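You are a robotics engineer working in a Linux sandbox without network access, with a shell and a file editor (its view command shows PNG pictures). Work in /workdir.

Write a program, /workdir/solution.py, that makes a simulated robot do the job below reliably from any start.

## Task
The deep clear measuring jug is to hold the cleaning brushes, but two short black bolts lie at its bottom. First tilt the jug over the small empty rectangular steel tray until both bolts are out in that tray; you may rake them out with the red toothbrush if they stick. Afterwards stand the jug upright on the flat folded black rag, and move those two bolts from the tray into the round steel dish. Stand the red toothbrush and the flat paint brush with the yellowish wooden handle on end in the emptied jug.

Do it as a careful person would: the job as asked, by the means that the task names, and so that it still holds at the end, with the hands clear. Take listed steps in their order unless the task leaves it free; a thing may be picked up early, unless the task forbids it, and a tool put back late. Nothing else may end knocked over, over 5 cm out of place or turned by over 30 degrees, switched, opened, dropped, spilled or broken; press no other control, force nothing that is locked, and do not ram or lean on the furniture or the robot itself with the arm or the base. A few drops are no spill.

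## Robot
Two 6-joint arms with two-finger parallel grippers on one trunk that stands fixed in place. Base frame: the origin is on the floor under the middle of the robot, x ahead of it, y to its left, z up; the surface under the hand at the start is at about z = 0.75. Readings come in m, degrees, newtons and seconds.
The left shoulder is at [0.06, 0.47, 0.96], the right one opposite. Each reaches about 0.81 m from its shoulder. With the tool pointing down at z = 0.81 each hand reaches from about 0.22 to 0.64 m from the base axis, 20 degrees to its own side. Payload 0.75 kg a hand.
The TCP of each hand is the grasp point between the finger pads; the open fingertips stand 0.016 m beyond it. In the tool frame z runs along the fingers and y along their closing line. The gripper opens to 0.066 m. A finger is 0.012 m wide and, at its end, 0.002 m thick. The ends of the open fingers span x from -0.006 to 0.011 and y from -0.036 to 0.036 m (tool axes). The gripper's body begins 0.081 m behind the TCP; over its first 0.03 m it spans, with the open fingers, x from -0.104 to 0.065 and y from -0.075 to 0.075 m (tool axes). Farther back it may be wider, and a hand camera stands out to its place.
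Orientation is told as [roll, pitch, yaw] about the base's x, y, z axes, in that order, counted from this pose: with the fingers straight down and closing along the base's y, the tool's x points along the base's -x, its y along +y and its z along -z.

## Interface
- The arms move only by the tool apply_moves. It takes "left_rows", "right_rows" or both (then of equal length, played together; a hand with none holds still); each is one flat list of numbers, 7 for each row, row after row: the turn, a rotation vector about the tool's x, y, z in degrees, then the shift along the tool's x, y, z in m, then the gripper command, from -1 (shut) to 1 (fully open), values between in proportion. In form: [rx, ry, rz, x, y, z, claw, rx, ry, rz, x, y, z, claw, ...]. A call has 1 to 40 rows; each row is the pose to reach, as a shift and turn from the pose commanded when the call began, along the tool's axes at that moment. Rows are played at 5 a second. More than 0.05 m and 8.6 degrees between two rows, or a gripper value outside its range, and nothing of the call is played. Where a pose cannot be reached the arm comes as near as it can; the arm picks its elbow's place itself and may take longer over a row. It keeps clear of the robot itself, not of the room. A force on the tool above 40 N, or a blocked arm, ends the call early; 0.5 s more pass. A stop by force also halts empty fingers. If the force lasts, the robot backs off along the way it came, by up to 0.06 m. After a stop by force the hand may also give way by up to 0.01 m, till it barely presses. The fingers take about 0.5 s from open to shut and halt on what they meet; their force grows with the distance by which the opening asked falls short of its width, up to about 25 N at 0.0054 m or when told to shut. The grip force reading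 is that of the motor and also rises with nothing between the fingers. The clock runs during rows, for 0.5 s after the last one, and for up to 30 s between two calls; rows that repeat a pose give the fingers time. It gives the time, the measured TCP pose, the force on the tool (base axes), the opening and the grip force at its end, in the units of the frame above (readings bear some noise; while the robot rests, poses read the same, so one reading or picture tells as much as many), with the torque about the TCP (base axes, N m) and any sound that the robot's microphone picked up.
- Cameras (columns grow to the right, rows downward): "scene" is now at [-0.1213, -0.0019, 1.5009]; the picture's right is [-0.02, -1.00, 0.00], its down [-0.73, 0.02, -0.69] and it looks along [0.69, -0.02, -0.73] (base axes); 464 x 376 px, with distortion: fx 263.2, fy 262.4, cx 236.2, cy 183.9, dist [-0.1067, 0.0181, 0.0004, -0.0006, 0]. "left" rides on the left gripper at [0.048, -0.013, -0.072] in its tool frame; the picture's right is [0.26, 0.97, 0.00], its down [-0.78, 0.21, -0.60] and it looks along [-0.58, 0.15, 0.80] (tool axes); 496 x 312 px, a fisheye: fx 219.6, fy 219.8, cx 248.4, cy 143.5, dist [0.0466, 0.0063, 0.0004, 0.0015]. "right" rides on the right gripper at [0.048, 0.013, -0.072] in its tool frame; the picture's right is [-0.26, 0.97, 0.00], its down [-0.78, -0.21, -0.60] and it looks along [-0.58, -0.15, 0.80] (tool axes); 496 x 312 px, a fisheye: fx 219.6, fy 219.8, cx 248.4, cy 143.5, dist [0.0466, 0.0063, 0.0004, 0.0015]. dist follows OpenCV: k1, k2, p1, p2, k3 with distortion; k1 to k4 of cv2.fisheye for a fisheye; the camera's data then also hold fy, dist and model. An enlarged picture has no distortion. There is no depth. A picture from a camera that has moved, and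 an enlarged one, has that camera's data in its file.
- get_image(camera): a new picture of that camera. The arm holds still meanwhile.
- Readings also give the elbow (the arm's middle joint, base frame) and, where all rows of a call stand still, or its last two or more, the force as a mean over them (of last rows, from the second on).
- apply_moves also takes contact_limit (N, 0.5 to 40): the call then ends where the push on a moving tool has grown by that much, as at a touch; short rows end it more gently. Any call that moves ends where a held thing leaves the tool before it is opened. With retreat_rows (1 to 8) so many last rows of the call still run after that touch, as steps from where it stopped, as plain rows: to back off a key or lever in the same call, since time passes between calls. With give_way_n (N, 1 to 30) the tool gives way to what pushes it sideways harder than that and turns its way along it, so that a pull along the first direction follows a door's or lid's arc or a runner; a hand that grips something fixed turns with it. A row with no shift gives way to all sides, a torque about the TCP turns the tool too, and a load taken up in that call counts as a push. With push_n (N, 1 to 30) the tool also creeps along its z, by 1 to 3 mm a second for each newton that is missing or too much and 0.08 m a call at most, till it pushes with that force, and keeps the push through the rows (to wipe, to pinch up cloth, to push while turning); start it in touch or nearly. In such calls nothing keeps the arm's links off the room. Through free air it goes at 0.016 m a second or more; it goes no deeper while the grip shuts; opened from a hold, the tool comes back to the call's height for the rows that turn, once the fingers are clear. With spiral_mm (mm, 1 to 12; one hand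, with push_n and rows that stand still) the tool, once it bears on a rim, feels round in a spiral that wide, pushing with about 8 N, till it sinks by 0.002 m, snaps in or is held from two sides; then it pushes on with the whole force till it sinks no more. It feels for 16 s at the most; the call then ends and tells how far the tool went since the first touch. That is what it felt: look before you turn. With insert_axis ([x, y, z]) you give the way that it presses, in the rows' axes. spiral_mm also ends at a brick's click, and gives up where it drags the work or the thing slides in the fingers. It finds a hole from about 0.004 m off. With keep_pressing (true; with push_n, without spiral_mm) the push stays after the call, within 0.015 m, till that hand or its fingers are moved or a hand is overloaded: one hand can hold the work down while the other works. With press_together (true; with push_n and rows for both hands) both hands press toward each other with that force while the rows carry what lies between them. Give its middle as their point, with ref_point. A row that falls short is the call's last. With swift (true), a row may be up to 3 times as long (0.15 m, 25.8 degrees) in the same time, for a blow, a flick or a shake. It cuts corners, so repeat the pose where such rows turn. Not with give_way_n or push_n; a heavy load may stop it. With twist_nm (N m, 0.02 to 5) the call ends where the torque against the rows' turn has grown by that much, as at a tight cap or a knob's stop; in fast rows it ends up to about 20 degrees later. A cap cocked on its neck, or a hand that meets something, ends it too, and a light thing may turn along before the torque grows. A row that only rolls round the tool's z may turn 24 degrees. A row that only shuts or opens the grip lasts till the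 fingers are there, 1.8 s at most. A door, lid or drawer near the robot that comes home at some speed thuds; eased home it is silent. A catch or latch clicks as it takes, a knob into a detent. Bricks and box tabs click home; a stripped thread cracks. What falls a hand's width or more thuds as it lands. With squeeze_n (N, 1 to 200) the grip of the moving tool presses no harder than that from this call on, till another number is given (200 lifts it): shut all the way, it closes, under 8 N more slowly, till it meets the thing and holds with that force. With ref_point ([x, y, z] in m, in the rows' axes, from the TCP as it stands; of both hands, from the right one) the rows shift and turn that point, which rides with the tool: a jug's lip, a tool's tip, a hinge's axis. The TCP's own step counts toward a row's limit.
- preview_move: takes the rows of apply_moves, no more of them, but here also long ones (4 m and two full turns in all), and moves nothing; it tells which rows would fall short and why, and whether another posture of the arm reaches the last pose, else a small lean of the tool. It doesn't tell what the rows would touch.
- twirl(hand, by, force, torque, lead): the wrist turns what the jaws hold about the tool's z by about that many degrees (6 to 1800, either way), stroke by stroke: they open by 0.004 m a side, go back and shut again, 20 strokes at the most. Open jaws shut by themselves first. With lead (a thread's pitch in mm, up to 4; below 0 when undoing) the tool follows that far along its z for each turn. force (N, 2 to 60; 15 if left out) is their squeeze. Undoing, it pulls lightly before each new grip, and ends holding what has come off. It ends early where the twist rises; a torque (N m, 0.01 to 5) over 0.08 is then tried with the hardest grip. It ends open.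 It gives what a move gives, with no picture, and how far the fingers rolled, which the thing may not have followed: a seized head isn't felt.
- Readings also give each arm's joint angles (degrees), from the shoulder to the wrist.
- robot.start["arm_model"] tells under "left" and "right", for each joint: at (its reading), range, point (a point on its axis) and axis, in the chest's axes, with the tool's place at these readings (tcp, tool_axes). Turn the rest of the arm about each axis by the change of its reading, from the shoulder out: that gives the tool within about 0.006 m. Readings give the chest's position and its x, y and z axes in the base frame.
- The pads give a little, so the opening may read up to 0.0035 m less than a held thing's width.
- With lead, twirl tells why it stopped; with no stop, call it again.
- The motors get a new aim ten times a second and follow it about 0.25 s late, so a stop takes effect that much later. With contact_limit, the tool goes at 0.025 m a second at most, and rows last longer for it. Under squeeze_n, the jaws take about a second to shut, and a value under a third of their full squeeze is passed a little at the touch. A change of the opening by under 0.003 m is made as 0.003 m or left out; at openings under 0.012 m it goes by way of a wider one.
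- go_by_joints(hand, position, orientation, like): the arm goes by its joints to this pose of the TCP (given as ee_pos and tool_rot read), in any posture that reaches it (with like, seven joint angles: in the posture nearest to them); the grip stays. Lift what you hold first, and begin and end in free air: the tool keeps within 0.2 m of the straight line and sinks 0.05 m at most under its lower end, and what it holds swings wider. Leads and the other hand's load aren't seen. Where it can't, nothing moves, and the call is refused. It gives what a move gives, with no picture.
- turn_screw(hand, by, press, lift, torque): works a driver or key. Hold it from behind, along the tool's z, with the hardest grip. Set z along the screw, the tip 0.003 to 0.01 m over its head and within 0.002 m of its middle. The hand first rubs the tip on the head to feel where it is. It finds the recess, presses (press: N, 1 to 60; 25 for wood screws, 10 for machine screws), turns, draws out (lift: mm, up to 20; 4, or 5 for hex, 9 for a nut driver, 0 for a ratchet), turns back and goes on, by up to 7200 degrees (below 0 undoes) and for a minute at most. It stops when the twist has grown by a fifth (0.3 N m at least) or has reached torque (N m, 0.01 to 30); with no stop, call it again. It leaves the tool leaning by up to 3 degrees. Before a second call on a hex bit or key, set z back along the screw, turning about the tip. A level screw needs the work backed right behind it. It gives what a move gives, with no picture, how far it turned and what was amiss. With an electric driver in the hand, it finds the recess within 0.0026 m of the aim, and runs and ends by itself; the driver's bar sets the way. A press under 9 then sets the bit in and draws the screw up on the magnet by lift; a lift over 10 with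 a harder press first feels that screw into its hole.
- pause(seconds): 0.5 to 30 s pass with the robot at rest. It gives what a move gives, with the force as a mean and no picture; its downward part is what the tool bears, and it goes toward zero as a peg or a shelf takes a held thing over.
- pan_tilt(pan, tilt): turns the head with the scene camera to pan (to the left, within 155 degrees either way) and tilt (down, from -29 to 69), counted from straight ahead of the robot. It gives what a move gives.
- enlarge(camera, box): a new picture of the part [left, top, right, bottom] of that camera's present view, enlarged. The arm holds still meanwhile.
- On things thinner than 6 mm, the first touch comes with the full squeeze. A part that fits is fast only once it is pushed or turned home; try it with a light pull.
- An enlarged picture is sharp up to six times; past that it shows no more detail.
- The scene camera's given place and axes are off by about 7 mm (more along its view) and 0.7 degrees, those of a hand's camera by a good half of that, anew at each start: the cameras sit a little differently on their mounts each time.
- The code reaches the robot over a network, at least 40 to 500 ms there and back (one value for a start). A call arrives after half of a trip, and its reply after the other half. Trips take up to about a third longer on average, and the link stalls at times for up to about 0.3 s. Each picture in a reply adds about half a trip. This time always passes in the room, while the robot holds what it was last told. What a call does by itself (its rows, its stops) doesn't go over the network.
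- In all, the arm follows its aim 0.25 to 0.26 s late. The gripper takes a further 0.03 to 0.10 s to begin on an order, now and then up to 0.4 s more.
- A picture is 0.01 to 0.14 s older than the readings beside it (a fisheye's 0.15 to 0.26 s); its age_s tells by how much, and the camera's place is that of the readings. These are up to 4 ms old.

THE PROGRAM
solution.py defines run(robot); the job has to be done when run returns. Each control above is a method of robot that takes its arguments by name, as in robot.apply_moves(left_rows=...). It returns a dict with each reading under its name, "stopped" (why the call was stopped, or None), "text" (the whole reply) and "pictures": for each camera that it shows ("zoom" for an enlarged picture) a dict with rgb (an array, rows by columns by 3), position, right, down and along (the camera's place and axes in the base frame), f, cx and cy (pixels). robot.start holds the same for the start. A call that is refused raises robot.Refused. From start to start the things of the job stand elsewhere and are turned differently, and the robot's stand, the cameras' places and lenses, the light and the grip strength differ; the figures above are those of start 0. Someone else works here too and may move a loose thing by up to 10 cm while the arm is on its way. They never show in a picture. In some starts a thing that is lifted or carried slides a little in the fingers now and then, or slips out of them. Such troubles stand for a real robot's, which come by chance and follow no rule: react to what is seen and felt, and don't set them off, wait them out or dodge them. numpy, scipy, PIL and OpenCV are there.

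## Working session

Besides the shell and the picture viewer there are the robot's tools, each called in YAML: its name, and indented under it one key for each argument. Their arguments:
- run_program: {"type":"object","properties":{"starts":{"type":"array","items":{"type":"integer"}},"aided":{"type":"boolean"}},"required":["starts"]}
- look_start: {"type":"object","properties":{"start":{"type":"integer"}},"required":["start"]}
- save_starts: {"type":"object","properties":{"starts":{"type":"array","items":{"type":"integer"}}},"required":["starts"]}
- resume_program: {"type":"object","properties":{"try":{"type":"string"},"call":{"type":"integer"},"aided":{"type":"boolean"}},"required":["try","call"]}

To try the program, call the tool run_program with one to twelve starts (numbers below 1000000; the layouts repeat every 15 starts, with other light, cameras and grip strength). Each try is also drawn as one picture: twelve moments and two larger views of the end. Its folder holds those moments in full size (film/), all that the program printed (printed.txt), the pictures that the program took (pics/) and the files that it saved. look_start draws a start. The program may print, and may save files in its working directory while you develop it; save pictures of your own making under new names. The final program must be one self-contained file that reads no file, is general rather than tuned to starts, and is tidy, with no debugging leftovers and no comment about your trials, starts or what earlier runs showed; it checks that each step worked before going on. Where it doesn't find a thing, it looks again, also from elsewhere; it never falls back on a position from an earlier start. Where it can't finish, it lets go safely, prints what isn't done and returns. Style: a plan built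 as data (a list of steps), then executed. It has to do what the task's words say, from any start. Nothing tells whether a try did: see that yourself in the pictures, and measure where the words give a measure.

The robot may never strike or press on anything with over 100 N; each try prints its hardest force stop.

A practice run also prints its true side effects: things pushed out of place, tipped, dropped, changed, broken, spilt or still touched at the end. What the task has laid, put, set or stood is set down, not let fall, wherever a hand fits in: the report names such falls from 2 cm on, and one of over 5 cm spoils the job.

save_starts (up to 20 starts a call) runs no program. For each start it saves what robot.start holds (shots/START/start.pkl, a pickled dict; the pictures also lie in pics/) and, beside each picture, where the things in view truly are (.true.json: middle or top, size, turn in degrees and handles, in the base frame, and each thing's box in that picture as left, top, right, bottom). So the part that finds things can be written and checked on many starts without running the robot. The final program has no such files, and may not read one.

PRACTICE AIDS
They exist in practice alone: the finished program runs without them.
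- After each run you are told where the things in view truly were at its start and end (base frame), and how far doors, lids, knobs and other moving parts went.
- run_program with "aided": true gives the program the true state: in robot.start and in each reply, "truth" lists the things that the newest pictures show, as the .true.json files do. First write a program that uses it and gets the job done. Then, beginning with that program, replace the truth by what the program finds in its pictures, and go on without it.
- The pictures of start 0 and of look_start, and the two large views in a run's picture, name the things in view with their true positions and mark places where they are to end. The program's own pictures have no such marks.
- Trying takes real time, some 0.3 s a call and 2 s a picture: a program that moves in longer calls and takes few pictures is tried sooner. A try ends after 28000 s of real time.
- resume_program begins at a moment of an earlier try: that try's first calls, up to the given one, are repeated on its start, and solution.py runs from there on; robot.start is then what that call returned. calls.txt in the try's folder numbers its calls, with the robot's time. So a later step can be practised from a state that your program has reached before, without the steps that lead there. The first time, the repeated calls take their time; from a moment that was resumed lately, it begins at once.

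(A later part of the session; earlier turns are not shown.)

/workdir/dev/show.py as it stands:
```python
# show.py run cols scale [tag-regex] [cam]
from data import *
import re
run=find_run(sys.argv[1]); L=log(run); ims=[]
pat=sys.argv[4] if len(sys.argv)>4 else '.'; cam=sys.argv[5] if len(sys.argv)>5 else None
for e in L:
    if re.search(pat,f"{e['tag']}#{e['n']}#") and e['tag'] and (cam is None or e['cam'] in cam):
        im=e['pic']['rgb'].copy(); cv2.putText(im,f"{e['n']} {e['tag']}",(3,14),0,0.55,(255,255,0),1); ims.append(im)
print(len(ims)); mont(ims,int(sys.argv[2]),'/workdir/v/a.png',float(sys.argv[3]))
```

run_program:
  starts: [21,22,23,24,25,26,27,28,31,32,33,34]
  aided: true

```text
start 21: the program ran to its end; ended at 602 s after 302 calls; force stops 0; side effects: none; picture: runs/021_start21/film.png
truly, at the start (base frame, m): measuring jug middle [0.45, -0.015, 0.822], turned -90.0 degrees; small steel tray middle [0.47, -0.266, 0.766], turned 177.0 degrees; folded dark rag middle [0.353, 0.28, 0.757], turned -33.0 degrees; short bolt middle [0.45, 0.007, 0.759], turned -90.0 degrees; steel parts dish middle [0.707, -0.151, 0.771], turned -125.0 degrees; short bolt middle [0.45, -0.033, 0.759], turned -90.0 degrees; old toothbrush middle [0.34, -0.092, 0.757], turned -90.0 degrees; parts brush middle [0.276, -0.107, 0.754], turned 90.0 degrees
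truly, at the end (base frame, m): measuring jug middle [0.397, 0.229, 0.827], turned -89.0 degrees; small steel tray middle [0.47, -0.266, 0.766], turned 177.0 degrees; folded dark rag middle [0.354, 0.28, 0.757], turned -33.0 degrees; short bolt middle [0.705, -0.128, 0.769], turned -130.0 degrees; steel parts dish middle [0.707, -0.151, 0.771], turned -125.0 degrees; short bolt middle [0.693, -0.161, 0.769], turned 19.0 degrees; old toothbrush middle [0.413, 0.276, 0.84], turned -121.0 degrees; parts brush middle [0.374, 0.216, 0.833], turned 51.0 degrees; unwashed fork leg middle [0.283, -0.838, 0.772], turned -90.0 degrees; green cloth middle [0.437, -0.506, 0.762], its own corners [[0.346, -0.53, 0.751], [0.424, -0.582, 0.751], [0.491, -0.472, 0.751], [0.333, -0.475, 0.751]], 46% lying open; red screwdriver middle [0.527, 0.73, 0.77], turned -32.0 degrees; fork inner tube middle [0.372, -0.89, 0.762], turned 0.0 degrees
truly, parts that move: blow gun trigger turns from 0 (shut) to 20 (open) degrees: -0 at the start, -0 to -0 on the way, -0 at the end
The job is done.
END clock 601.9 calls 302 pictures 133 cpu 203

start 22: the program ran to its end; ended at 664 s after 302 calls; force stops 0; side effects: none; picture: runs/021_start22/film.png
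truly, at the start (base frame, m): measuring jug middle [0.45, -0.015, 0.822], turned -90.0 degrees; small steel tray middle [0.43, -0.28, 0.766], turned -90.0 degrees; folded dark rag middle [0.383, 0.216, 0.757], turned 6.0 degrees; short bolt middle [0.45, 0.008, 0.759], turned -90.0 degrees; steel parts dish middle [0.702, -0.147, 0.771], turned 81.0 degrees; short bolt middle [0.45, -0.032, 0.759], turned -90.0 degrees; old toothbrush middle [0.34, -0.078, 0.757], turned -84.0 degrees; parts brush middle [0.275, -0.1, 0.754], turned -140.0 degrees; green cloth middle [0.437, -0.505, 0.762], its own corners [[0.346, -0.53, 0.751], [0.424, -0.582, 0.751], [0.491, -0.472, 0.751], [0.333, -0.475, 0.751]], 46% lying open
truly, at the end (base frame, m): measuring jug middle [0.452, 0.22, 0.827], turned -1.0 degrees; small steel tray middle [0.43, -0.28, 0.766], turned -90.0 degrees; folded dark rag middle [0.383, 0.216, 0.757], turned 6.0 degrees; short bolt middle [0.69, -0.158, 0.769], turned 20.0 degrees; steel parts dish middle [0.702, -0.147, 0.771], turned 81.0 degrees; short bolt middle [0.701, -0.131, 0.769], turned -146.0 degrees; old toothbrush middle [0.456, 0.25, 0.84], turned -120.0 degrees; parts brush middle [0.442, 0.184, 0.833], turned 93.0 degrees; unwashed fork leg middle [0.283, -0.838, 0.772], turned -90.0 degrees; green cloth middle [0.437, -0.505, 0.762], its own corners [[0.346, -0.53, 0.751], [0.424, -0.582, 0.751], [0.491, -0.472, 0.751], [0.333, -0.475, 0.751]], 46% lying open; red screwdriver middle [0.527, 0.73, 0.77], turned -32.0 degrees; fork inner tube middle [0.373, -0.89, 0.762], turned 0.0 degrees
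truly, parts that move: blow gun trigger turns from 0 (shut) to 20 (open) degrees: -0 at the start, -0 to -0 on the way, -0 at the end
The job is done.
END clock 663.6 calls 302 pictures 127 cpu 206

start 23: the program ran to its end; ended at 821 s after 406 calls; force stops 0; side effects: none; picture: runs/021_start23/film.png
truly, at the start (base frame, m): measuring jug middle [0.45, -0.115, 0.822], turned -90.0 degrees; small steel tray middle [0.43, -0.38, 0.766], turned -90.0 degrees; folded dark rag middle [0.356, 0.153, 0.757], turned 164.0 degrees; steel parts dish middle [0.712, -0.185, 0.771], turned 132.0 degrees; old toothbrush middle [0.289, -0.1, 0.757], turned 128.0 degrees; parts brush middle [0.248, -0.297, 0.754], turned -89.0 degrees
truly, at the end (base frame, m): measuring jug middle [0.305, 0.157, 0.827], turned -48.0 degrees; small steel tray middle [0.43, -0.38, 0.766], turned -90.0 degrees; folded dark rag middle [0.356, 0.153, 0.757], turned 164.0 degrees; short bolt middle [0.708, -0.191, 0.769], turned -159.0 degrees; steel parts dish middle [0.712, -0.185, 0.771], turned 132.0 degrees; short bolt middle [0.698, -0.183, 0.769], turned 5.0 degrees; old toothbrush middle [0.256, 0.153, 0.838], turned 34.0 degrees; parts brush middle [0.316, 0.198, 0.833], turned -130.0 degrees; green cloth middle [0.437, -0.606, 0.762], its own corners [[0.346, -0.63, 0.751], [0.424, -0.682, 0.751], [0.491, -0.572, 0.751], [0.333, -0.575, 0.751]], 46% lying open; red screwdriver middle [0.527, 0.63, 0.77], turned -32.0 degrees; unwashed fork leg middle [0.283, -0.938, 0.772], turned -90.0 degrees; ratchet handle middle [0.579, 0.722, 0.804], turned -165.0 degrees; club hammer middle [0.662, 0.707, 0.789], turned -163.0 degrees
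truly, parts that move: blue pliers handle turns from 0 (shut) to 30 (open) degrees: 0 at the start, 0 to 0 on the way, 0 at the end; blow gun trigger turns from 0 (shut) to 20 (open) degrees: -0 at the start, -0 to -0 on the way, -0 at the end
While trying to move the second bolt into the dish: the right arm was stopped: stopped in row 10 (right hand): the held thing left the tool; the commanded pose is now the measured one.
While trying to stand the paint brush in the jug: the fingers missed the paint brush.
The job is done.
END clock 820.9 calls 406 pictures 181 cpu 280

start 24: the program ran to its end; ended at 609 s after 342 calls; force stops 0; side effects: none; picture: runs/021_start24/film.png
truly, at the start (base frame, m): measuring jug middle [0.45, -0.065, 0.822], turned -90.0 degrees; small steel tray middle [0.43, -0.33, 0.766], turned -90.0 degrees; folded dark rag middle [0.352, 0.149, 0.757], turned -24.0 degrees; short bolt middle [0.45, -0.043, 0.759], turned -90.0 degrees; steel parts dish middle [0.723, -0.218, 0.771], turned 21.0 degrees; short bolt middle [0.45, -0.083, 0.759], turned -90.0 degrees; old toothbrush middle [0.34, -0.142, 0.757], turned -90.0 degrees; parts brush middle [0.257, -0.156, 0.754], turned -93.0 degrees; green cloth middle [0.437, -0.556, 0.762], its own corners [[0.346, -0.58, 0.751], [0.424, -0.632, 0.751], [0.491, -0.522, 0.751], [0.333, -0.525, 0.751]], 46% lying open
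truly, at the end (base frame, m): measuring jug middle [0.403, 0.116, 0.827], turned -79.0 degrees; small steel tray middle [0.43, -0.33, 0.766], turned -90.0 degrees; folded dark rag middle [0.352, 0.149, 0.757], turned -24.0 degrees; short bolt middle [0.714, -0.227, 0.769], turned -168.0 degrees; steel parts dish middle [0.723, -0.218, 0.771], turned 21.0 degrees; short bolt middle [0.7, -0.222, 0.769], turned -157.0 degrees; old toothbrush middle [0.423, 0.012, 0.757], turned -55.0 degrees; parts brush middle [0.419, 0.162, 0.833], turned -132.0 degrees; green cloth middle [0.437, -0.556, 0.762], its own corners [[0.346, -0.58, 0.751], [0.424, -0.632, 0.751], [0.491, -0.522, 0.751], [0.333, -0.525, 0.751]], 46% lying open; unwashed fork leg middle [0.283, -0.888, 0.772], turned -90.0 degrees; red screwdriver middle [0.527, 0.68, 0.77], turned -32.0 degrees
truly, parts that move: blow gun trigger turns from 0 (shut) to 20 (open) degrees: -0 at the start, -0 to -0 on the way, -0 at the end
While trying to stand the toothbrush in the jug: the left arm was stopped: stopped in row 8 (left hand): the held thing left the tool; the commanded pose is now the measured one.
While trying to stand the toothbrush in the jug: no hand can take the toothbrush where it lies.
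While trying to stand the toothbrush in the jug: no hand can take the toothbrush where it lies.
While trying to stand the toothbrush in the jug: no hand can take the toothbrush where it lies.
While trying to stand the toothbrush in the jug: no hand can take the toothbrush where it lies.
While trying to stand the toothbrush in the jug: no hand can take the toothbrush where it lies.
While trying to stand the toothbrush in the jug: no hand can take the toothbrush where it lies.
While trying to stand the toothbrush in the jug: no hand can take the toothbrush where it lies.
While trying to stand the toothbrush in the jug: no hand can take the toothbrush where it lies.
While trying to stand the toothbrush in the jug: no hand can take the toothbrush where it lies.
Not done: stand the toothbrush in the jug.
END clock 609.4 calls 342 pictures 197 cpu 229

start 25: the program ran to its end; ended at 627 s after 312 calls; force stops 0; side effects: none; picture: runs/021_start25/film.png
truly, at the start (base frame, m): measuring jug middle [0.45, -0.115, 0.822], turned -90.0 degrees; small steel tray middle [0.43, -0.38, 0.766], turned -90.0 degrees; folded dark rag middle [0.336, 0.141, 0.757], turned -75.0 degrees; short bolt middle [0.45, -0.093, 0.759], turned -90.0 degrees; steel parts dish middle [0.744, -0.264, 0.771], turned -90.0 degrees; old toothbrush middle [0.292, -0.106, 0.757], turned -146.0 degrees; parts brush middle [0.28, -0.257, 0.754], turned -90.0 degrees; 14 mm socket middle [0.573, 0.568, 0.769], turned -90.0 degrees; red screwdriver middle [0.527, 0.63, 0.77], turned -32.0 degrees; club hammer middle [0.662, 0.707, 0.789], turned -163.0 degrees; blue pliers middle [0.623, 0.642, 0.764], turned 16.0 degrees; fork leg middle [0.625, 0.296, 0.772],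 turned -103.0 degrees; ratchet handle middle [0.579, 0.722, 0.804], turned -165.0 degrees; blue pliers handle middle [0.6, 0.657, 0.763], turned to 0.0 degrees (shut 0.0, open 30.0); T-handle socket wrench middle [0.638, 0.627, 0.765], turned -149.0 degrees; green cloth middle [0.437, -0.606, 0.762], its own corners [[0.346, -0.63, 0.751], [0.424, -0.682, 0.751], [0.491, -0.572, 0.751], [0.333, -0.575, 0.751]], 46% lying open
truly, at the end (base frame, m): measuring jug middle [0.358, 0.087, 0.827], turned -10.0 degrees; small steel tray middle [0.43, -0.38, 0.766], turned -90.0 degrees; folded dark rag middle [0.336, 0.141, 0.757], turned -75.0 degrees; short bolt middle [0.732, -0.269, 0.769], turned -171.0 degrees; steel parts dish middle [0.744, -0.264, 0.771], turned -90.0 degrees; short bolt middle [0.732, -0.256, 0.769], turned -169.0 degrees; old toothbrush middle [0.32, 0.063, 0.84], turned 45.0 degrees; parts brush middle [0.369, 0.116, 0.833], turned -135.0 degrees; green cloth middle [0.437, -0.606, 0.762], its own corners [[0.346, -0.63, 0.751], [0.424, -0.682, 0.751], [0.491, -0.572, 0.751], [0.333, -0.575, 0.751]], 46% lying open; red screwdriver middle [0.527, 0.63, 0.77], turned -32.0 degrees; unwashed fork leg middle [0.283, -0.938, 0.772], turned -90.0 degrees
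truly, parts that move: blue pliers handle turns from 0 (shut) to 30 (open) degrees: 0 at the start, 0 to 0 on the way, 0 at the end; blow gun trigger turns from 0 (shut) to 20 (open) degrees: -0 at the start, -0 to -0 on the way, -0 at the end
The job is done.
END clock 626.6 calls 312 pictures 133 cpu 216

start 26: the program ran to its end; ended at 842 s after 339 calls; force stops 0; side effects: none; picture: runs/021_start26/film.png
truly, at the start (base frame, m): measuring jug middle [0.45, 0.085, 0.822], turned -90.0 degrees; small steel tray middle [0.43, -0.18, 0.766], turned -90.0 degrees; folded dark rag middle [0.33, 0.436, 0.757], turned -80.0 degrees; short bolt middle [0.45, 0.108, 0.759], turned -90.0 degrees; steel parts dish middle [0.61, 0.06, 0.771], turned -92.0 degrees; old toothbrush middle [0.34, 0.009, 0.757], turned -90.0 degrees; parts brush middle [0.268, 0.023, 0.754], turned 130.0 degrees
truly, at the end (base frame, m): measuring jug middle [0.339, 0.366, 0.827], turned -48.0 degrees; small steel tray middle [0.43, -0.182, 0.766], turned -90.0 degrees; folded dark rag middle [0.329, 0.433, 0.757], turned -80.0 degrees; short bolt middle [0.58, 0.078, 0.769], turned 126.0 degrees; steel parts dish middle [0.61, 0.06, 0.771], turned -92.0 degrees; short bolt middle [0.614, 0.061, 0.769], turned -16.0 degrees; old toothbrush middle [0.336, 0.412, 0.84], turned -104.0 degrees; parts brush middle [0.317, 0.343, 0.833], turned 66.0 degrees; unwashed fork leg middle [0.283, -0.738, 0.772], turned -90.0 degrees; fork inner tube middle [0.373, -0.79, 0.762], turned 0.0 degrees; fork inner tube middle [0.413, -0.79, 0.762], turned 0.0 degrees; fork spring middle [0.457, -0.8, 0.758], turned 0.0 degrees; green cloth middle [0.437, -0.405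, 0.762], its own corners [[0.346, -0.43, 0.751], [0.424, -0.482, 0.751], [0.491, -0.372, 0.751], [0.333, -0.375, 0.751]], 46% lying open; fork spring middle [0.485, -0.8, 0.758], turned 0.0 degrees
The job is done.
END clock 842.1 calls 339 pictures 137 cpu 361

start 27: the program ran to its end; ended at 739 s after 330 calls; force stops 0; side effects: none; picture: runs/021_start27/film.png
truly, at the start (base frame, m): measuring jug middle [0.45, -0.065, 0.822], turned -90.0 degrees; small steel tray middle [0.43, -0.33, 0.766], turned -90.0 degrees; folded dark rag middle [0.361, 0.134, 0.757], turned 179.0 degrees; short bolt middle [0.45, -0.042, 0.759], turned -90.0 degrees; steel parts dish middle [0.62, -0.09, 0.771], turned -169.0 degrees; old toothbrush middle [0.295, -0.047, 0.757], turned 132.0 degrees; parts brush middle [0.28, -0.207, 0.754], turned -90.0 degrees
truly, at the end (base frame, m): measuring jug middle [0.293, 0.128, 0.827], turned -137.0 degrees; small steel tray middle [0.43, -0.33, 0.766], turned -90.0 degrees; folded dark rag middle [0.361, 0.134, 0.757], turned 179.0 degrees; short bolt middle [0.605, -0.105, 0.775], turned -159.0 degrees; steel parts dish middle [0.62, -0.09, 0.771], turned -169.0 degrees; short bolt middle [0.63, -0.083, 0.769], turned -169.0 degrees; old toothbrush middle [0.287, 0.132, 0.832], turned 29.0 degrees; parts brush middle [0.3, 0.158, 0.834], turned -2.0 degrees; green cloth middle [0.437, -0.555, 0.762], its own corners [[0.346, -0.58, 0.751], [0.424, -0.632, 0.751], [0.491, -0.522, 0.751], [0.333, -0.525, 0.751]], 46% lying open; unwashed fork leg middle [0.283, -0.888, 0.772], turned -90.0 degrees; red screwdriver middle [0.527, 0.68, 0.77], turned -32.0 degrees
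truly, parts that move: blow gun trigger turns from 0 (shut) to 20 (open) degrees: -0 at the start, -0 to -0 on the way, -0 at the end
While trying to stand the paint brush in the jug: the right hand cannot reach [0.39 0.01 1.05].
The job is done.
END clock 738.6 calls 330 pictures 147 cpu 194

start 28: the program ran to its end; ended at 572 s after 285 calls; force stops 0; side effects: none; picture: runs/021_start28/film.png
truly, at the start (base frame, m): measuring jug middle [0.45, -0.115, 0.822], turned -90.0 degrees; small steel tray middle [0.43, -0.38, 0.766], turned -90.0 degrees; folded dark rag middle [0.399, 0.237, 0.757], turned -109.0 degrees; steel parts dish middle [0.715, -0.173, 0.771], turned -26.0 degrees; old toothbrush middle [0.292, -0.109, 0.757], turned 166.0 degrees; parts brush middle [0.28, -0.257, 0.754], turned -90.0 degrees
truly, at the end (base frame, m): measuring jug middle [0.382, 0.17, 0.827], turned -58.0 degrees; small steel tray middle [0.43, -0.38, 0.766], turned -90.0 degrees; folded dark rag middle [0.399, 0.237, 0.757], turned -109.0 degrees; short bolt middle [0.681, -0.169, 0.769], turned -140.0 degrees; steel parts dish middle [0.715, -0.173, 0.771], turned -26.0 degrees; short bolt middle [0.702, -0.18, 0.769], turned 41.0 degrees; old toothbrush middle [0.365, 0.141, 0.839], turned 71.0 degrees; parts brush middle [0.398, 0.209, 0.832], turned -133.0 degrees; green cloth middle [0.437, -0.606, 0.762], its own corners [[0.346, -0.63, 0.751], [0.424, -0.682, 0.751], [0.491, -0.572, 0.751], [0.333, -0.575, 0.751]], 46% lying open; red screwdriver middle [0.527, 0.63, 0.77], turned -32.0 degrees; unwashed fork leg middle [0.283, -0.938, 0.772], turned -90.0 degrees
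truly, parts that move: blow gun trigger turns from 0 (shut) to 20 (open) degrees: -0 at the start, -0 to -0 on the way, -0 at the end
The job is done.
END clock 571.7 calls 285 pictures 125 cpu 161

start 31: the program ran to its end; ended at 700 s after 338 calls; force stops 0; side effects: none; picture: runs/021_start31/film.png
truly, at the start (base frame, m): measuring jug middle [0.45, -0.015, 0.822], turned -90.0 degrees; small steel tray middle [0.43, -0.28, 0.766], turned -90.0 degrees; folded dark rag middle [0.349, 0.315, 0.757], turned -55.0 degrees; steel parts dish middle [0.631, -0.041, 0.771], turned 134.0 degrees; old toothbrush middle [0.283, 0.012, 0.757], turned 150.0 degrees; parts brush middle [0.256, -0.165, 0.754], turned -112.0 degrees
truly, at the end (base frame, m): measuring jug middle [0.394, 0.271, 0.827], turned -2.0 degrees; small steel tray middle [0.43, -0.28, 0.766], turned -90.0 degrees; folded dark rag middle [0.349, 0.315, 0.757], turned -55.0 degrees; short bolt middle [0.617, -0.054, 0.769], turned -140.0 degrees; steel parts dish middle [0.631, -0.041, 0.771], turned 134.0 degrees; short bolt middle [0.657, -0.044, 0.769], turned -168.0 degrees; old toothbrush middle [0.393, 0.303, 0.839], turned -122.0 degrees; parts brush middle [0.36, 0.247, 0.832], turned 47.0 degrees; unwashed fork leg middle [0.283, -0.838, 0.772], turned -90.0 degrees; green cloth middle [0.437, -0.505, 0.762], its own corners [[0.346, -0.53, 0.751], [0.424, -0.582, 0.751], [0.491, -0.472, 0.751], [0.333, -0.475, 0.751]], 46% lying open; red screwdriver middle [0.527, 0.73, 0.77], turned -32.0 degrees; fork inner tube middle [0.373, -0.89, 0.762], turned 0.0 degrees
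truly, parts that move: blue pliers handle turns from 0 (shut) to 30 (open) degrees: 0 at the start, 0 to 0 on the way, 0 at the end; blow gun trigger turns from 0 (shut) to 20 (open) degrees: -0 at the start, -0 to -0 on the way, -0 at the end
While trying to stand the toothbrush in the jug: the toothbrush is no longer seen in its place.
While trying to stand the toothbrush in the jug: the left arm was stopped: stopped in row 5 (left hand): the held thing left the tool; the commanded pose is now the measured one.
The job is done.
END clock 700.4 calls 338 pictures 155 cpu 251

start 32: the program ran to its end; ended at 735 s after 386 calls; force stops 0; side effects: none; picture: runs/021_start32/film.png
truly, at the start (base frame, m): measuring jug middle [0.45, -0.115, 0.822], turned -90.0 degrees; small steel tray middle [0.43, -0.38, 0.766], turned -90.0 degrees; folded dark rag middle [0.362, 0.16, 0.757], turned 18.0 degrees; steel parts dish middle [0.713, -0.179, 0.771], turned -47.0 degrees; old toothbrush middle [0.34, -0.191, 0.757], turned -90.0 degrees; parts brush middle [0.28, -0.257, 0.754], turned -90.0 degrees
truly, at the end (base frame, m): measuring jug middle [0.419, 0.166, 0.827], turned -61.0 degrees; small steel tray middle [0.431, -0.38, 0.766], turned -90.0 degrees; folded dark rag middle [0.362, 0.16, 0.757], turned 18.0 degrees; short bolt middle [0.732, -0.188, 0.769], turned 0.0 degrees; steel parts dish middle [0.713, -0.179, 0.771], turned -47.0 degrees; short bolt middle [0.695, -0.174, 0.769], turned 25.0 degrees; old toothbrush middle [0.436, 0.204, 0.84], turned -136.0 degrees; parts brush middle [0.28, -0.257, 0.754], turned -90.0 degrees; green cloth middle [0.437, -0.605, 0.762], its own corners [[0.346, -0.63, 0.751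], [0.424, -0.682, 0.751], [0.491, -0.572, 0.751], [0.333, -0.575, 0.751]], 46% lying open; red screwdriver middle [0.527, 0.63, 0.77], turned -32.0 degrees; club hammer middle [0.662, 0.707, 0.789], turned -163.0 degrees; ratchet handle middle [0.579, 0.722, 0.804], turned -165.0 degrees; unwashed fork leg middle [0.283, -0.938, 0.772], turned -90.0 degrees; 14 mm socket middle [0.572, 0.569, 0.769], turned -90.0 degrees
truly, parts that move: blow gun trigger turns from 0 (shut) to 20 (open) degrees: -0 at the start, -0 to -0 on the way, -0 at the end
 the left arm is held back.
While trying to stand the paint brush in the jug: the left arm is held back.
While trying to stand the jug upright on the rag: the left arm is held back.
While trying to stand the jug upright on the rag: the left arm is held back.
While trying to stand the jug upright on the rag: the left arm is held back.
While trying to stand the jug upright on the rag: the left arm is held back.
While trying to stand the jug upright on the rag: the left arm is held back.
While trying to stand the jug upright on the rag: the left arm is held back.
While trying to move the second bolt into the dish: the left arm is held back.
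While trying to move the second bolt into the dish: the left arm is held back.
While trying to move the second bolt into the dish: the left arm is held back.
While trying to move the second bolt into the dish: the left arm is held back.
While trying to move the second bolt into the dish: the left arm is held back.
While trying to move the second bolt into the dish: the left arm is held back.
While trying to stand the toothbrush in the jug: the left arm is held back.
While trying to stand the toothbrush in the jug: the left arm is held back.
While trying to stand the toothbrush in the jug: the left arm is held back.
While trying to stand the toothbrush in the jug: the left arm is held back.
While trying to stand the toothbrush in the jug: the left arm is held back.
While trying to stand the toothbrush in the jug: the left arm is held back.
While trying to stand the paint brush in the jug: the left arm is held back.
While trying to stand the paint brush in the jug: the left arm is held back.
While trying to stand the paint brush in the jug: the left arm is held back.
While trying to stand the paint brush in the jug: the left arm is held back.
While trying to stand the paint brush in the jug: the left arm is held back.
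While trying to stand the paint brush in the jug: the left arm is held back.
While trying to take the hands clear: the left arm is held back.
While trying to take the hands clear: the left arm is held back.
While trying to take the hands clear: the left arm is held back.
While trying to take the hands clear: the left arm is held back.
While trying to take the hands clear: the left arm is held back.
Not done: stand the jug upright on the rag; move the second bolt into the dish; stand the toothbrush in the jug; stand the paint brush in the jug; take the hands clear.
END clock 733.2 calls 386 pictures 168 cpu 207

start 33: the program ran to its end; ended at 615 s after 314 calls; force stops 0; side effects: none; picture: runs/021_start33/film.png
truly, at the start (base frame, m): measuring jug middle [0.45, -0.015, 0.822], turned -90.0 degrees; small steel tray middle [0.43, -0.28, 0.766], turned -90.0 degrees; folded dark rag middle [0.349, 0.338, 0.757], turned -61.0 degrees; steel parts dish middle [0.711, -0.215, 0.771], turned -90.0 degrees; old toothbrush middle [0.281, -0.036, 0.757], turned -125.0 degrees; parts brush middle [0.239, -0.225, 0.754], turned -89.0 degrees
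truly, at the end (base frame, m): measuring jug middle [0.385, 0.29, 0.827], turned -2.0 degrees; small steel tray middle [0.43, -0.28, 0.766], turned -90.0 degrees; folded dark rag middle [0.349, 0.338, 0.757], turned -61.0 degrees; short bolt middle [0.693, -0.214, 0.769], turned -156.0 degrees; steel parts dish middle [0.711, -0.215, 0.771], turned -90.0 degrees; short bolt middle [0.706, -0.257, 0.769], turned -119.0 degrees; old toothbrush middle [0.385, 0.323, 0.84], turned -117.0 degrees; parts brush middle [0.348, 0.265, 0.832], turned 50.0 degrees; unwashed fork leg middle [0.283, -0.838, 0.772], turned -90.0 degrees; green cloth middle [0.437, -0.506, 0.762], its own corners [[0.346, -0.53, 0.751], [0.424, -0.582, 0.751], [0.491, -0.472, 0.751], [0.333, -0.475, 0.751]], 46% lying open; red screwdriver middle [0.527, 0.73, 0.77], turned -32.0 degrees; fork inner tube middle [0.372, -0.89, 0.762], turned 0.0 degrees
truly, parts that move: blue pliers handle turns from 0 (shut) to 30 (open) degrees: 0 at the start, 0 to 0 on the way, 0 at the end
The job is done.
END clock 614.9 calls 314 pictures 133 cpu 186

start 34: the program ran to its end; ended at 976 s after 399 calls; force stops 0; side effects: none; picture: runs/021_start34/film.png
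truly, at the start (base frame, m): measuring jug middle [0.45, -0.015, 0.822], turned -90.0 degrees; small steel tray middle [0.43, -0.28, 0.766], turned -90.0 degrees; folded dark rag middle [0.36, 0.291, 0.757], turned -129.0 degrees; steel parts dish middle [0.631, -0.071, 0.771], turned 11.0 degrees; old toothbrush middle [0.291, 0.008, 0.757], turned 141.0 degrees; parts brush middle [0.279, -0.106, 0.754], turned -155.0 degrees
truly, at the end (base frame, m): measuring jug middle [0.328, 0.236, 0.827], turned -51.0 degrees; small steel tray middle [0.431, -0.28, 0.766], turned -90.0 degrees; folded dark rag middle [0.36, 0.291, 0.757], turned -129.0 degrees; short bolt middle [0.623, -0.052, 0.769], turned -129.0 degrees; steel parts dish middle [0.631, -0.071, 0.771], turned 11.0 degrees; short bolt middle [0.622, -0.082, 0.769], turned 44.0 degrees; old toothbrush middle [0.292, 0.223, 0.84], turned 44.0 degrees; parts brush middle [0.331, 0.281, 0.833], turned -119.0 degrees; unwashed fork leg middle [0.283, -0.838, 0.772], turned -90.0 degrees; green cloth middle [0.437, -0.506, 0.762], its own corners [[0.346, -0.53, 0.751], [0.424, -0.582, 0.751], [0.491, -0.472, 0.751], [0.333, -0.475, 0.751]], 46% lying open; red screwdriver middle [0.527, 0.73, 0.77], turned -32.0 degrees; fork inner tube middle [0.372, -0.89, 0.762], turned 0.0 degrees
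While trying to stand the paint brush in the jug: the right hand cannot reach [ 0.39 -0.05  0.99].
The job is done.
END clock 976.1 calls 399 pictures 161 cpu 287
```

```bash
cd /workdir && n=$(grep -n "held back" runs/021_start32/out.txt | head -1 | cut -d: -f1); sed -n "$((n-22)),$((n+12))p" runs/021_start32/out.txt | cut -c1-330; cd dev; python3 show.py 021_start32 4 0.7 "paint brush"
```

```text
  #302 t=615.2 l n=29 p=[ 0.277 -0.154  0.822] z=[ 0.01 -0.74 -0.67] q=[ 68.  49.  73.  47.  19. -69.] w=0.032 gf=0.2 F=[-1.7, 2.7, 6.1]
> finds_again paint brush
   spot paint brush 2 (0.276,-0.265,0.750 yaw -89 tilt 0) 0.69
  #305 t=619.3 l n=7 p=[ 0.274 -0.165  0.797] z=[ 0.02 -0.72 -0.69] q=[ 70.  54.  68.  40.  18. -62.] w=0.032 gf=0.1 F=[-7.2, 18.1, 6.6]
  #306 t=621.0 l n=5 p=[ 0.271 -0.166  0.796] z=[ 0.01 -0.72 -0.69] q=[ 70.  54.  68.  40.  19. -61.] w=0.032 gf=0.1 F=[-8.1, 18.2, 7.4]
  #307 t=622.5 l n=4 p=[ 0.271 -0.168  0.797] z=[ 0.01 -0.73 -0.69] q=[ 70.  54.  67.  40.  18. -62.] w=0.032 gf=0.1 F=[-7.4, 17.5, 7.5]
  #308 t=624.0 l n=4 p=[ 0.27  -0.168  0.795] z=[ 0.01 -0.72 -0.69] q=[ 70.  54.  67.  39.  19. -61.] w=0.032 gf=0.0 F=[-6.9, 19.2, 7.2]
> finds_again paint brush
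   spot paint brush 2 (0.275,-0.263,0.750 yaw -90 tilt 0) 0.75
  #311 t=627.7 l n=6 p=[ 0.273 -0.181  0.784] z=[ 0.01 -0.73 -0.69] q=[ 70.  58.  62.  38.  20. -59.] w=0.032 gf=0.1 F=[-9.3, 22.0, 7.8]
  #312 t=628.8 l n=4 p=[ 0.273 -0.181  0.784] z=[ 0.01 -0.73 -0.69] q=[ 70.  58.  62.  38.  20. -59.] w=0.032 gf=0.0 F=[1.4, -4.1, 0.9] left hand out of reach, approached as far as the arm can: row 2 (row 2: the arm would meet the robot's body; short by 0.003 m and 1.0 degrees)
  #313 t=629.8 l n=4 p=[ 0.273 -0.181  0.783] z=[ 0.   -0.73 -0.69] q=[ 70.  58.  62.  38.  20. -59.] w=0.032 gf=0.0 F=[1.4, -4.2, 2.2] left hand out of reach, approached as far as the arm can: row 1 (row 1: the arm would meet the robot's body; short by 0.006 m and 1.0 degrees)
  #314 t=630.7 l n=4 p=[ 0.271 -0.18   0.781] z=[ 0.   -0.72 -0.69] q=[ 70.  58.  62.  38.  20. -59.] w=0.032 gf=0.1 F=[5.8, -12.6, -0.5] left hand out of reach, approached as far as the arm can: row 1 (row 1: the arm would meet the robot's body; short by 0.005 m and 0.0 degrees)
  #315 t=631.6 l n=6 p=[ 0.271 -0.179  0.781] z=[ 0.   -0.72 -0.69] q=[ 70.  58.  62.  38.  20. -59.] w=0.032 gf=0.1 F=[4.5, -10.6, 0.2] left hand out of reach, approached as far as the arm can: row 1 (row 1: the arm would meet the robot's body; short by 0.004 m and 1.0 degrees)
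  #316 t=632.6 l n=10 p=[ 0.271 -0.18   0.781] z=[ 0.   -0.72 -0.69] q=[ 70.  58.  62.  38.  20. -59.] w=0.032 gf=0.1 F=[4.9, -9.5, -0.4] left hand out of reach, approached as far as the arm can: row 1 (row 1: the arm would meet the robot's body; short by 0.006 m and 0.0 degrees)
  #317 t=634.1 l n=3 p=[ 0.271 -0.179  0.78 ] z=[ 0.   -0.72 -0.69] q=[ 70.  58.  62.  38.  20. -60.] w=0.0 gf=20.3 F=[2.5, -6.7, -0.1]
While trying to stand the paint brush in the jug: the fingers missed the paint brush.
> recover
> let_go
  #318 t=635.6 l n=3 p=[ 0.271 -0.179  0.78 ] z=[ 0.   -0.72 -0.69] q=[ 70.  58.  62.  38.  20. -60.] w=0.032 gf=0.0 F=[3.5, -7.7, -0.2]
  #319 t=636.5 l n=9 p=[ 0.271 -0.179  0.78 ] z=[ 0.   -0.72 -0.69] q=[ 70.  58.  62.  38.  20. -60.] w=0.032 gf=0.1 F=[3.5, -7.3, -1.1] left hand out of reach, approached as far as the arm can: row 1 (row 1: the arm would meet the robot's body; short by 0.005 m and 0.0 degrees)
  #320 t=643.3 l n=30 p=[0.244 0.608 1.057] z=[ 0.   -0.02 -1.  ] q=[-37. -26. 116.  -6.  88.  -2.] w=0.032 gf=0.2 F=[-8.4, -6.0, -8.6]
While trying to stand the paint brush in the jug: the left arm is held back.
> recover
> let_go
  #321 t=645.0 l n=5 p=[0.242 0.606 1.056] z=[ 0.01 -0.02 -1.  ] q=[-37. -26. 117.  -6.  88.  -2.] w=0.032 gf=0.1 F=[-6.9, -6.6, -9.1]
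While trying to stand the paint brush in the jug: the left arm is held back.
> recover
> let_go
  #322 t=646.8 l n=5 p=[0.243 0.605 1.058] z=[ 0.   -0.02 -1.  ] q=[-36. -26. 116.  -6.  89.  -1.] w=0.032 gf=0.0 F=[-7.0, -6.5, -9.2]
While trying to stand the paint brush in the jug: the left arm is held back.
> recover
> let_go
  #323 t=648.5 l n=5 p=[0.245 0.607 1.058] z=[ 0.   -0.02 -1.  ] q=[-37. -26. 116.  -6.  89.  -1.] w=0.032 gf=0.1 F=[-7.6, -6.7, -8.4]
> take_stock
10
```

View /workdir/runs/021_start32/film.png

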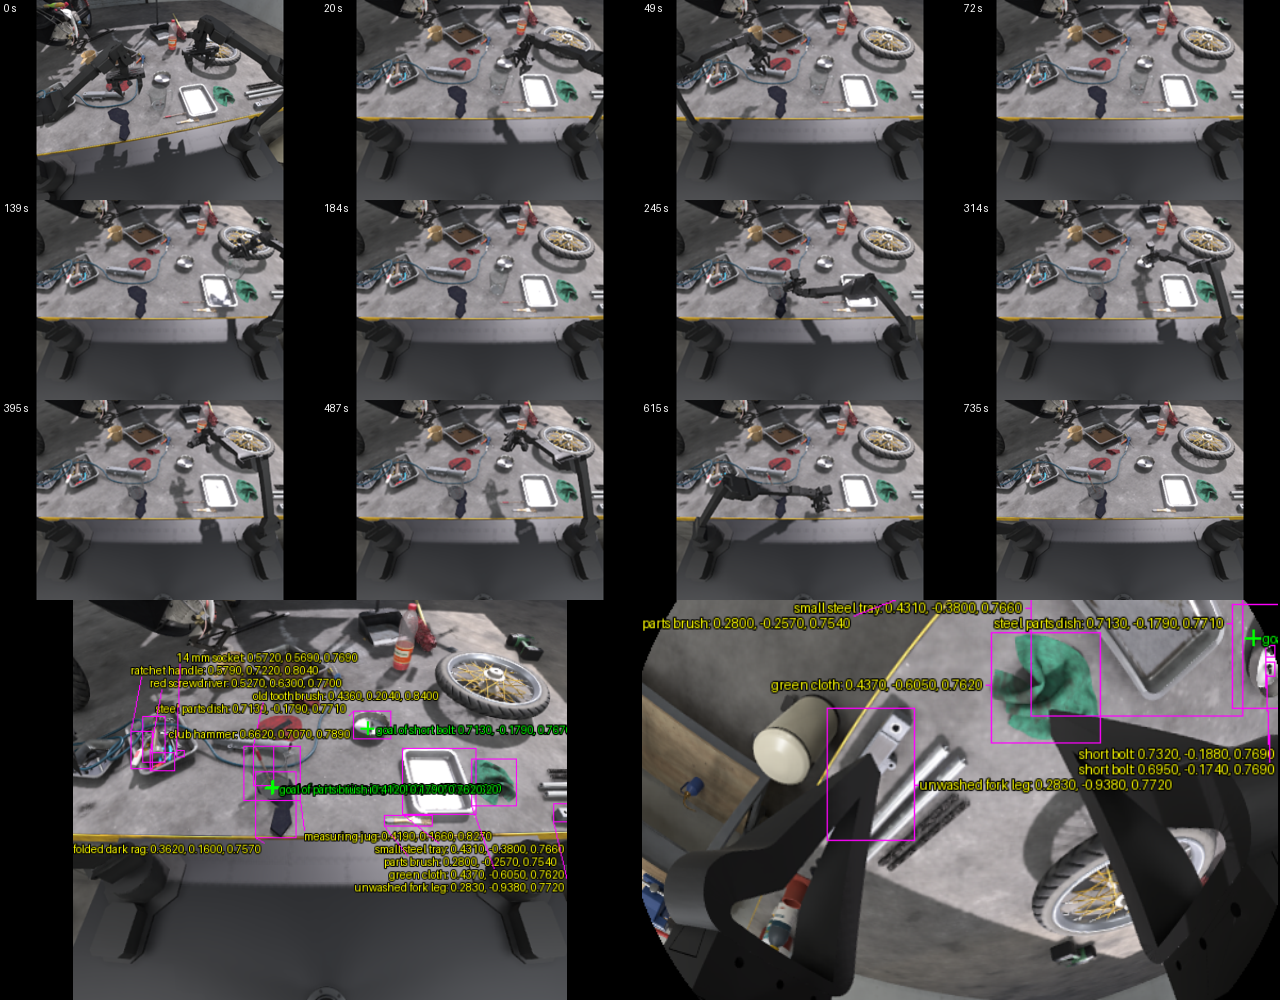

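```bash
cd /workdir && wc -l src/*.py && cat src/00_head.py src/10_geometry.py src/27_shapes.py
```

```text
   22 src/00_head.py
  118 src/10_geometry.py
  139 src/20_views.py
  308 src/25_things.py
   75 src/27_shapes.py
  219 src/30_arm.py
  164 src/40_calibration.py
  129 src/50_rig.py
  195 src/60_planning.py
  456 src/70_job.py
   41 src/80_plan.py
 1866 total
"""Empty a measuring jug of two bolts, put the bolts in a dish and stand two brushes in the jug.

The program first calibrates its arms and cameras against each other on the grain of the bench.
It then finds each thing by its outline and colours, and works through a list of steps, each of
which is checked in new pictures before the next one begins.
"""
import functools
import itertools
import math
from collections import namedtuple

import cv2
import numpy as np
from scipy.optimize import least_squares
from scipy.spatial import ConvexHull, KDTree
from scipy.spatial.transform import Rotation

TABLE = 0.75                                # height of the bench
BENCH = (0.15, 0.88, -0.62, 0.62)           # x and y range in which things are sought
HANDS = ("right", "left")


# ---------------------------------------------------------------- geometry

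UP = np.array([0.0, 0.0, 1.0])


class Trouble(Exception):
    """A step could not be done as planned."""


def unit(v):
    v = np.asarray(v, float)
    return v / (np.linalg.norm(v, axis=-1, keepdims=True) + 1e-12)


def wrap(angle):
    return (angle + 180.0) % 360.0 - 180.0


def turn(vector):
    """Rotation matrix of a rotation vector in degrees."""
    return cv2.Rodrigues(np.radians(np.asarray(vector, float)))[0]


def turn_vector(matrix):
    return Rotation.from_matrix(matrix).as_rotvec(degrees=True)


def about_y(angle):
    c, s = math.cos(math.radians(angle)), math.sin(math.radians(angle))
    return np.array([[c, 0.0, s], [0.0, 1.0, 0.0], [-s, 0.0, c]])


def about_z(angle):
    c, s = math.cos(math.radians(angle)), math.sin(math.radians(angle))
    return np.array([[c, -s, 0.0], [s, c, 0.0], [0.0, 0.0, 1.0]])


def heading(angle):
    return about_z(angle)[:, 0]


def bearing(v):
    return math.degrees(math.atan2(v[1], v[0]))


def span(a, b):
    """Distance between two points as seen from above."""
    return math.hypot(a[0] - b[0], a[1] - b[1])


def at_height(point, z):
    return np.array([point[0], point[1], z])


def aim(azimuth, lean=0.0, roll=0.0):
    """Tool axes: fingers down, leaned toward the azimuth, then rolled about themselves."""
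    return about_z(azimuth) @ about_y(180.0 - lean) @ about_z(roll)


class Pose:
    """A place p with axes R, or an array of them."""

    def __init__(self, p, R):
        self.p, self.R = np.array(p, float), np.array(R, float)

    def __matmul__(self, other):
        return Pose(self.p + (self.R @ other.p[..., None])[..., 0], self.R @ other.R)

    def __getitem__(self, index):
        return Pose(self.p[index], self.R[index])

    def __call__(self, points):
        return np.asarray(points, float) @ self.R.T + self.p

    def inverse(self):
        return Pose(-self.R.T @ self.p, self.R.T)

    def shifted(self, by):
        return Pose(self.p + by, self.R)

    def raised(self, by):
        return self.shifted(by * UP)

    def toward(self, other, share):
        swing = turn_vector(other.R @ self.R.T)
        return Pose(self.p + share * (other.p - self.p), turn(share * swing) @ self.R)

    def gap(self, other):
        """Distance in m and angle in degrees to another pose."""
        cosine = (np.trace(other.R @ self.R.T) - 1) / 2
        return np.linalg.norm(other.p - self.p), math.degrees(math.acos(min(1.0, max(-1.0, cosine))))

    @property
    def yaw(self):
        return bearing(self.R[:, 0])

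    @property
    def tilt(self):
        return math.degrees(math.acos(min(1.0, max(-1.0, self.R[2, 2]))))


def stacked(poses):
    return Pose([pose.p for pose in poses], [pose.R for pose in poses])


def in_steps(poses, length=0.02, angle=6.0):
    """The same chain of poses with no step longer than this."""
    steps = poses[:1]
    for a, b in zip(poses, poses[1:]):
        count = int(max(np.divide(a.gap(b), (length, angle)))) + 1
        steps += [a.toward(b, (k + 1) / count) for k in range(count)]
    return steps


def lying(x, y, yaw, z=TABLE):
    return Pose([x, y, z], about_z(yaw))


# ---------------------------------------------------------------- solid shapes, as clouds of points

BEAM_FRONT, BEAM_TOP = 0.187, 0.84          # the beam that carries the arms
TIP = np.array([0.0045, 0.0, 0.016])        # between the fingertips, in tool axes


def loft(sections, spacing):
    """Points on the skin that joins outlines given in mm, each with its height."""
    rings = [np.c_[outline, np.full(len(outline), z)] for outline, z in sections]

    def between(a, b):
        return np.linspace(a, b, int(np.linalg.norm(b - a, axis=-1).max() / spacing) + 2)

    skin = np.concatenate([between(a, b) for a, b in zip(rings, rings[1:])])
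    points = np.concatenate([between(skin[:, k - 1], skin[:, k]).reshape(-1, 3) for k in range(skin.shape[1])])
    return 1e-3 * points[np.unique(np.round(points / spacing), axis=0, return_index=True)[1]]


def square(x0, x1, y0, y1):
    return np.array([[x0, y0], [x1, y0], [x1, y1], [x0, y1]], float)


def block(x0, x1, y0, y1, z0, z1, spacing):
    return loft([(square(x0, x1, y0, y1), z) for z in (z0, z1)], spacing)


# height, x range, and inner and outer face of a finger
FINGER = loft([(square(*outline), z) for z, *outline in (
    (16, -1, 10, 0, 2), (0, -7, 12, 1.4, 9), (-20, -15, 17, 3, 18), (-40, -24, 21, 4.8, 27),
    (-52, -27, 28, 5.8, 28), (-75, -20, 20, 7.7, 28))], 4)
HAND_BODY = (block(-22, 22, -76, 76, -73, -100, 10), block(20, 66, -26, 26, -70, -105, 10),
             block(-115, -20, -22, 22, -92, -138, 10), block(-40, 40, -40, 40, -100, -235, 16))
HAND_CORNERS = np.concatenate(HAND_BODY)[ConvexHull(np.concatenate(HAND_BODY)).vertices]


def hand_parts(opening):
    return [(FINGER + [0, opening / 2, 0]) * [1, side, 1] for side in (-1, 1)] + list(HAND_BODY)


def hand_outline(opening):
    return np.concatenate(hand_parts(opening))


JUG_HANDLE = np.r_[block(-90, -58, -10, 10, 129, 139, 3), block(-101, -90, -10, 10, 25, 135, 3)]
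JUG_CONTENTS = loft([(ring(48, 16), 3), (ring(72, 16), 170)], 60)       # the space that standing brushes may take
SOLIDS = {
    "jug": np.r_[loft([(ring(50), 0), (ring(58), 130), (JUG_RIM, 144.5)], 3), JUG_HANDLE],
    "tray": loft([(rounded_box(*size), z) for z, *size in (
        (3, 115, 76, 12), (8, 120, 81, 16), (33, 128, 90, 24), (33, 140.5, 102.5, 35))], 2),
    "dish": loft([(ring(58), 12), (ring(71), 38), (ring(75), 41)], 3),
    "rag": loft([(np.array(RAG_OUTLINE[:6]), z) for z in (0, 14)], 4),
    "toothbrush": np.r_[block(-82, 53, -5, 5, 0, 9, 3), block(53, 81, -6, 6, 0, 15, 3)],
    "paint brush": np.r_[block(-75, 0, -8, 8, 0, 9, 3), block(0, 76, -14, 14, 0, 9, 3)],
    "bolt": np.r_[block(-11.5, 6, -3.5, 3.5, 0, 8, 2), block(6, 11.5, -5.5, 5.5, 0, 11, 2)]}


class Room:
    """Tells how far points are from the beam and from things, given as pairs of a name and a pose."""

    def __init__(self, things):
        self.tree = KDTree(np.concatenate([np.zeros((1, 3))] + [pose(SOLIDS[name]) for name, pose in things]))

    def clearance(self, points, enough=0.015):
        beam = np.maximum(points[:, 0] - BEAM_FRONT, points[:, 2] - BEAM_TOP).min()
        return min(beam, enough, self.tree.query(points, distance_upper_bound=enough)[0].min())


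def rests_on(name, pose, points, inset=0.0):
    """Which of the points lie over the floor of the tray, the dish or the rag, at least so far from its edge."""
    corners = np.array(FLOORS[name][0], np.float32)
    local = 1e3 * pose.inverse()(points)[..., :2]
    inside = [cv2.pointPolygonTest(corners, (x, y), True) >= 1e3 * inset for x, y in local.reshape(-1, 2)]
    return np.reshape(inside, local.shape[:-1])
```

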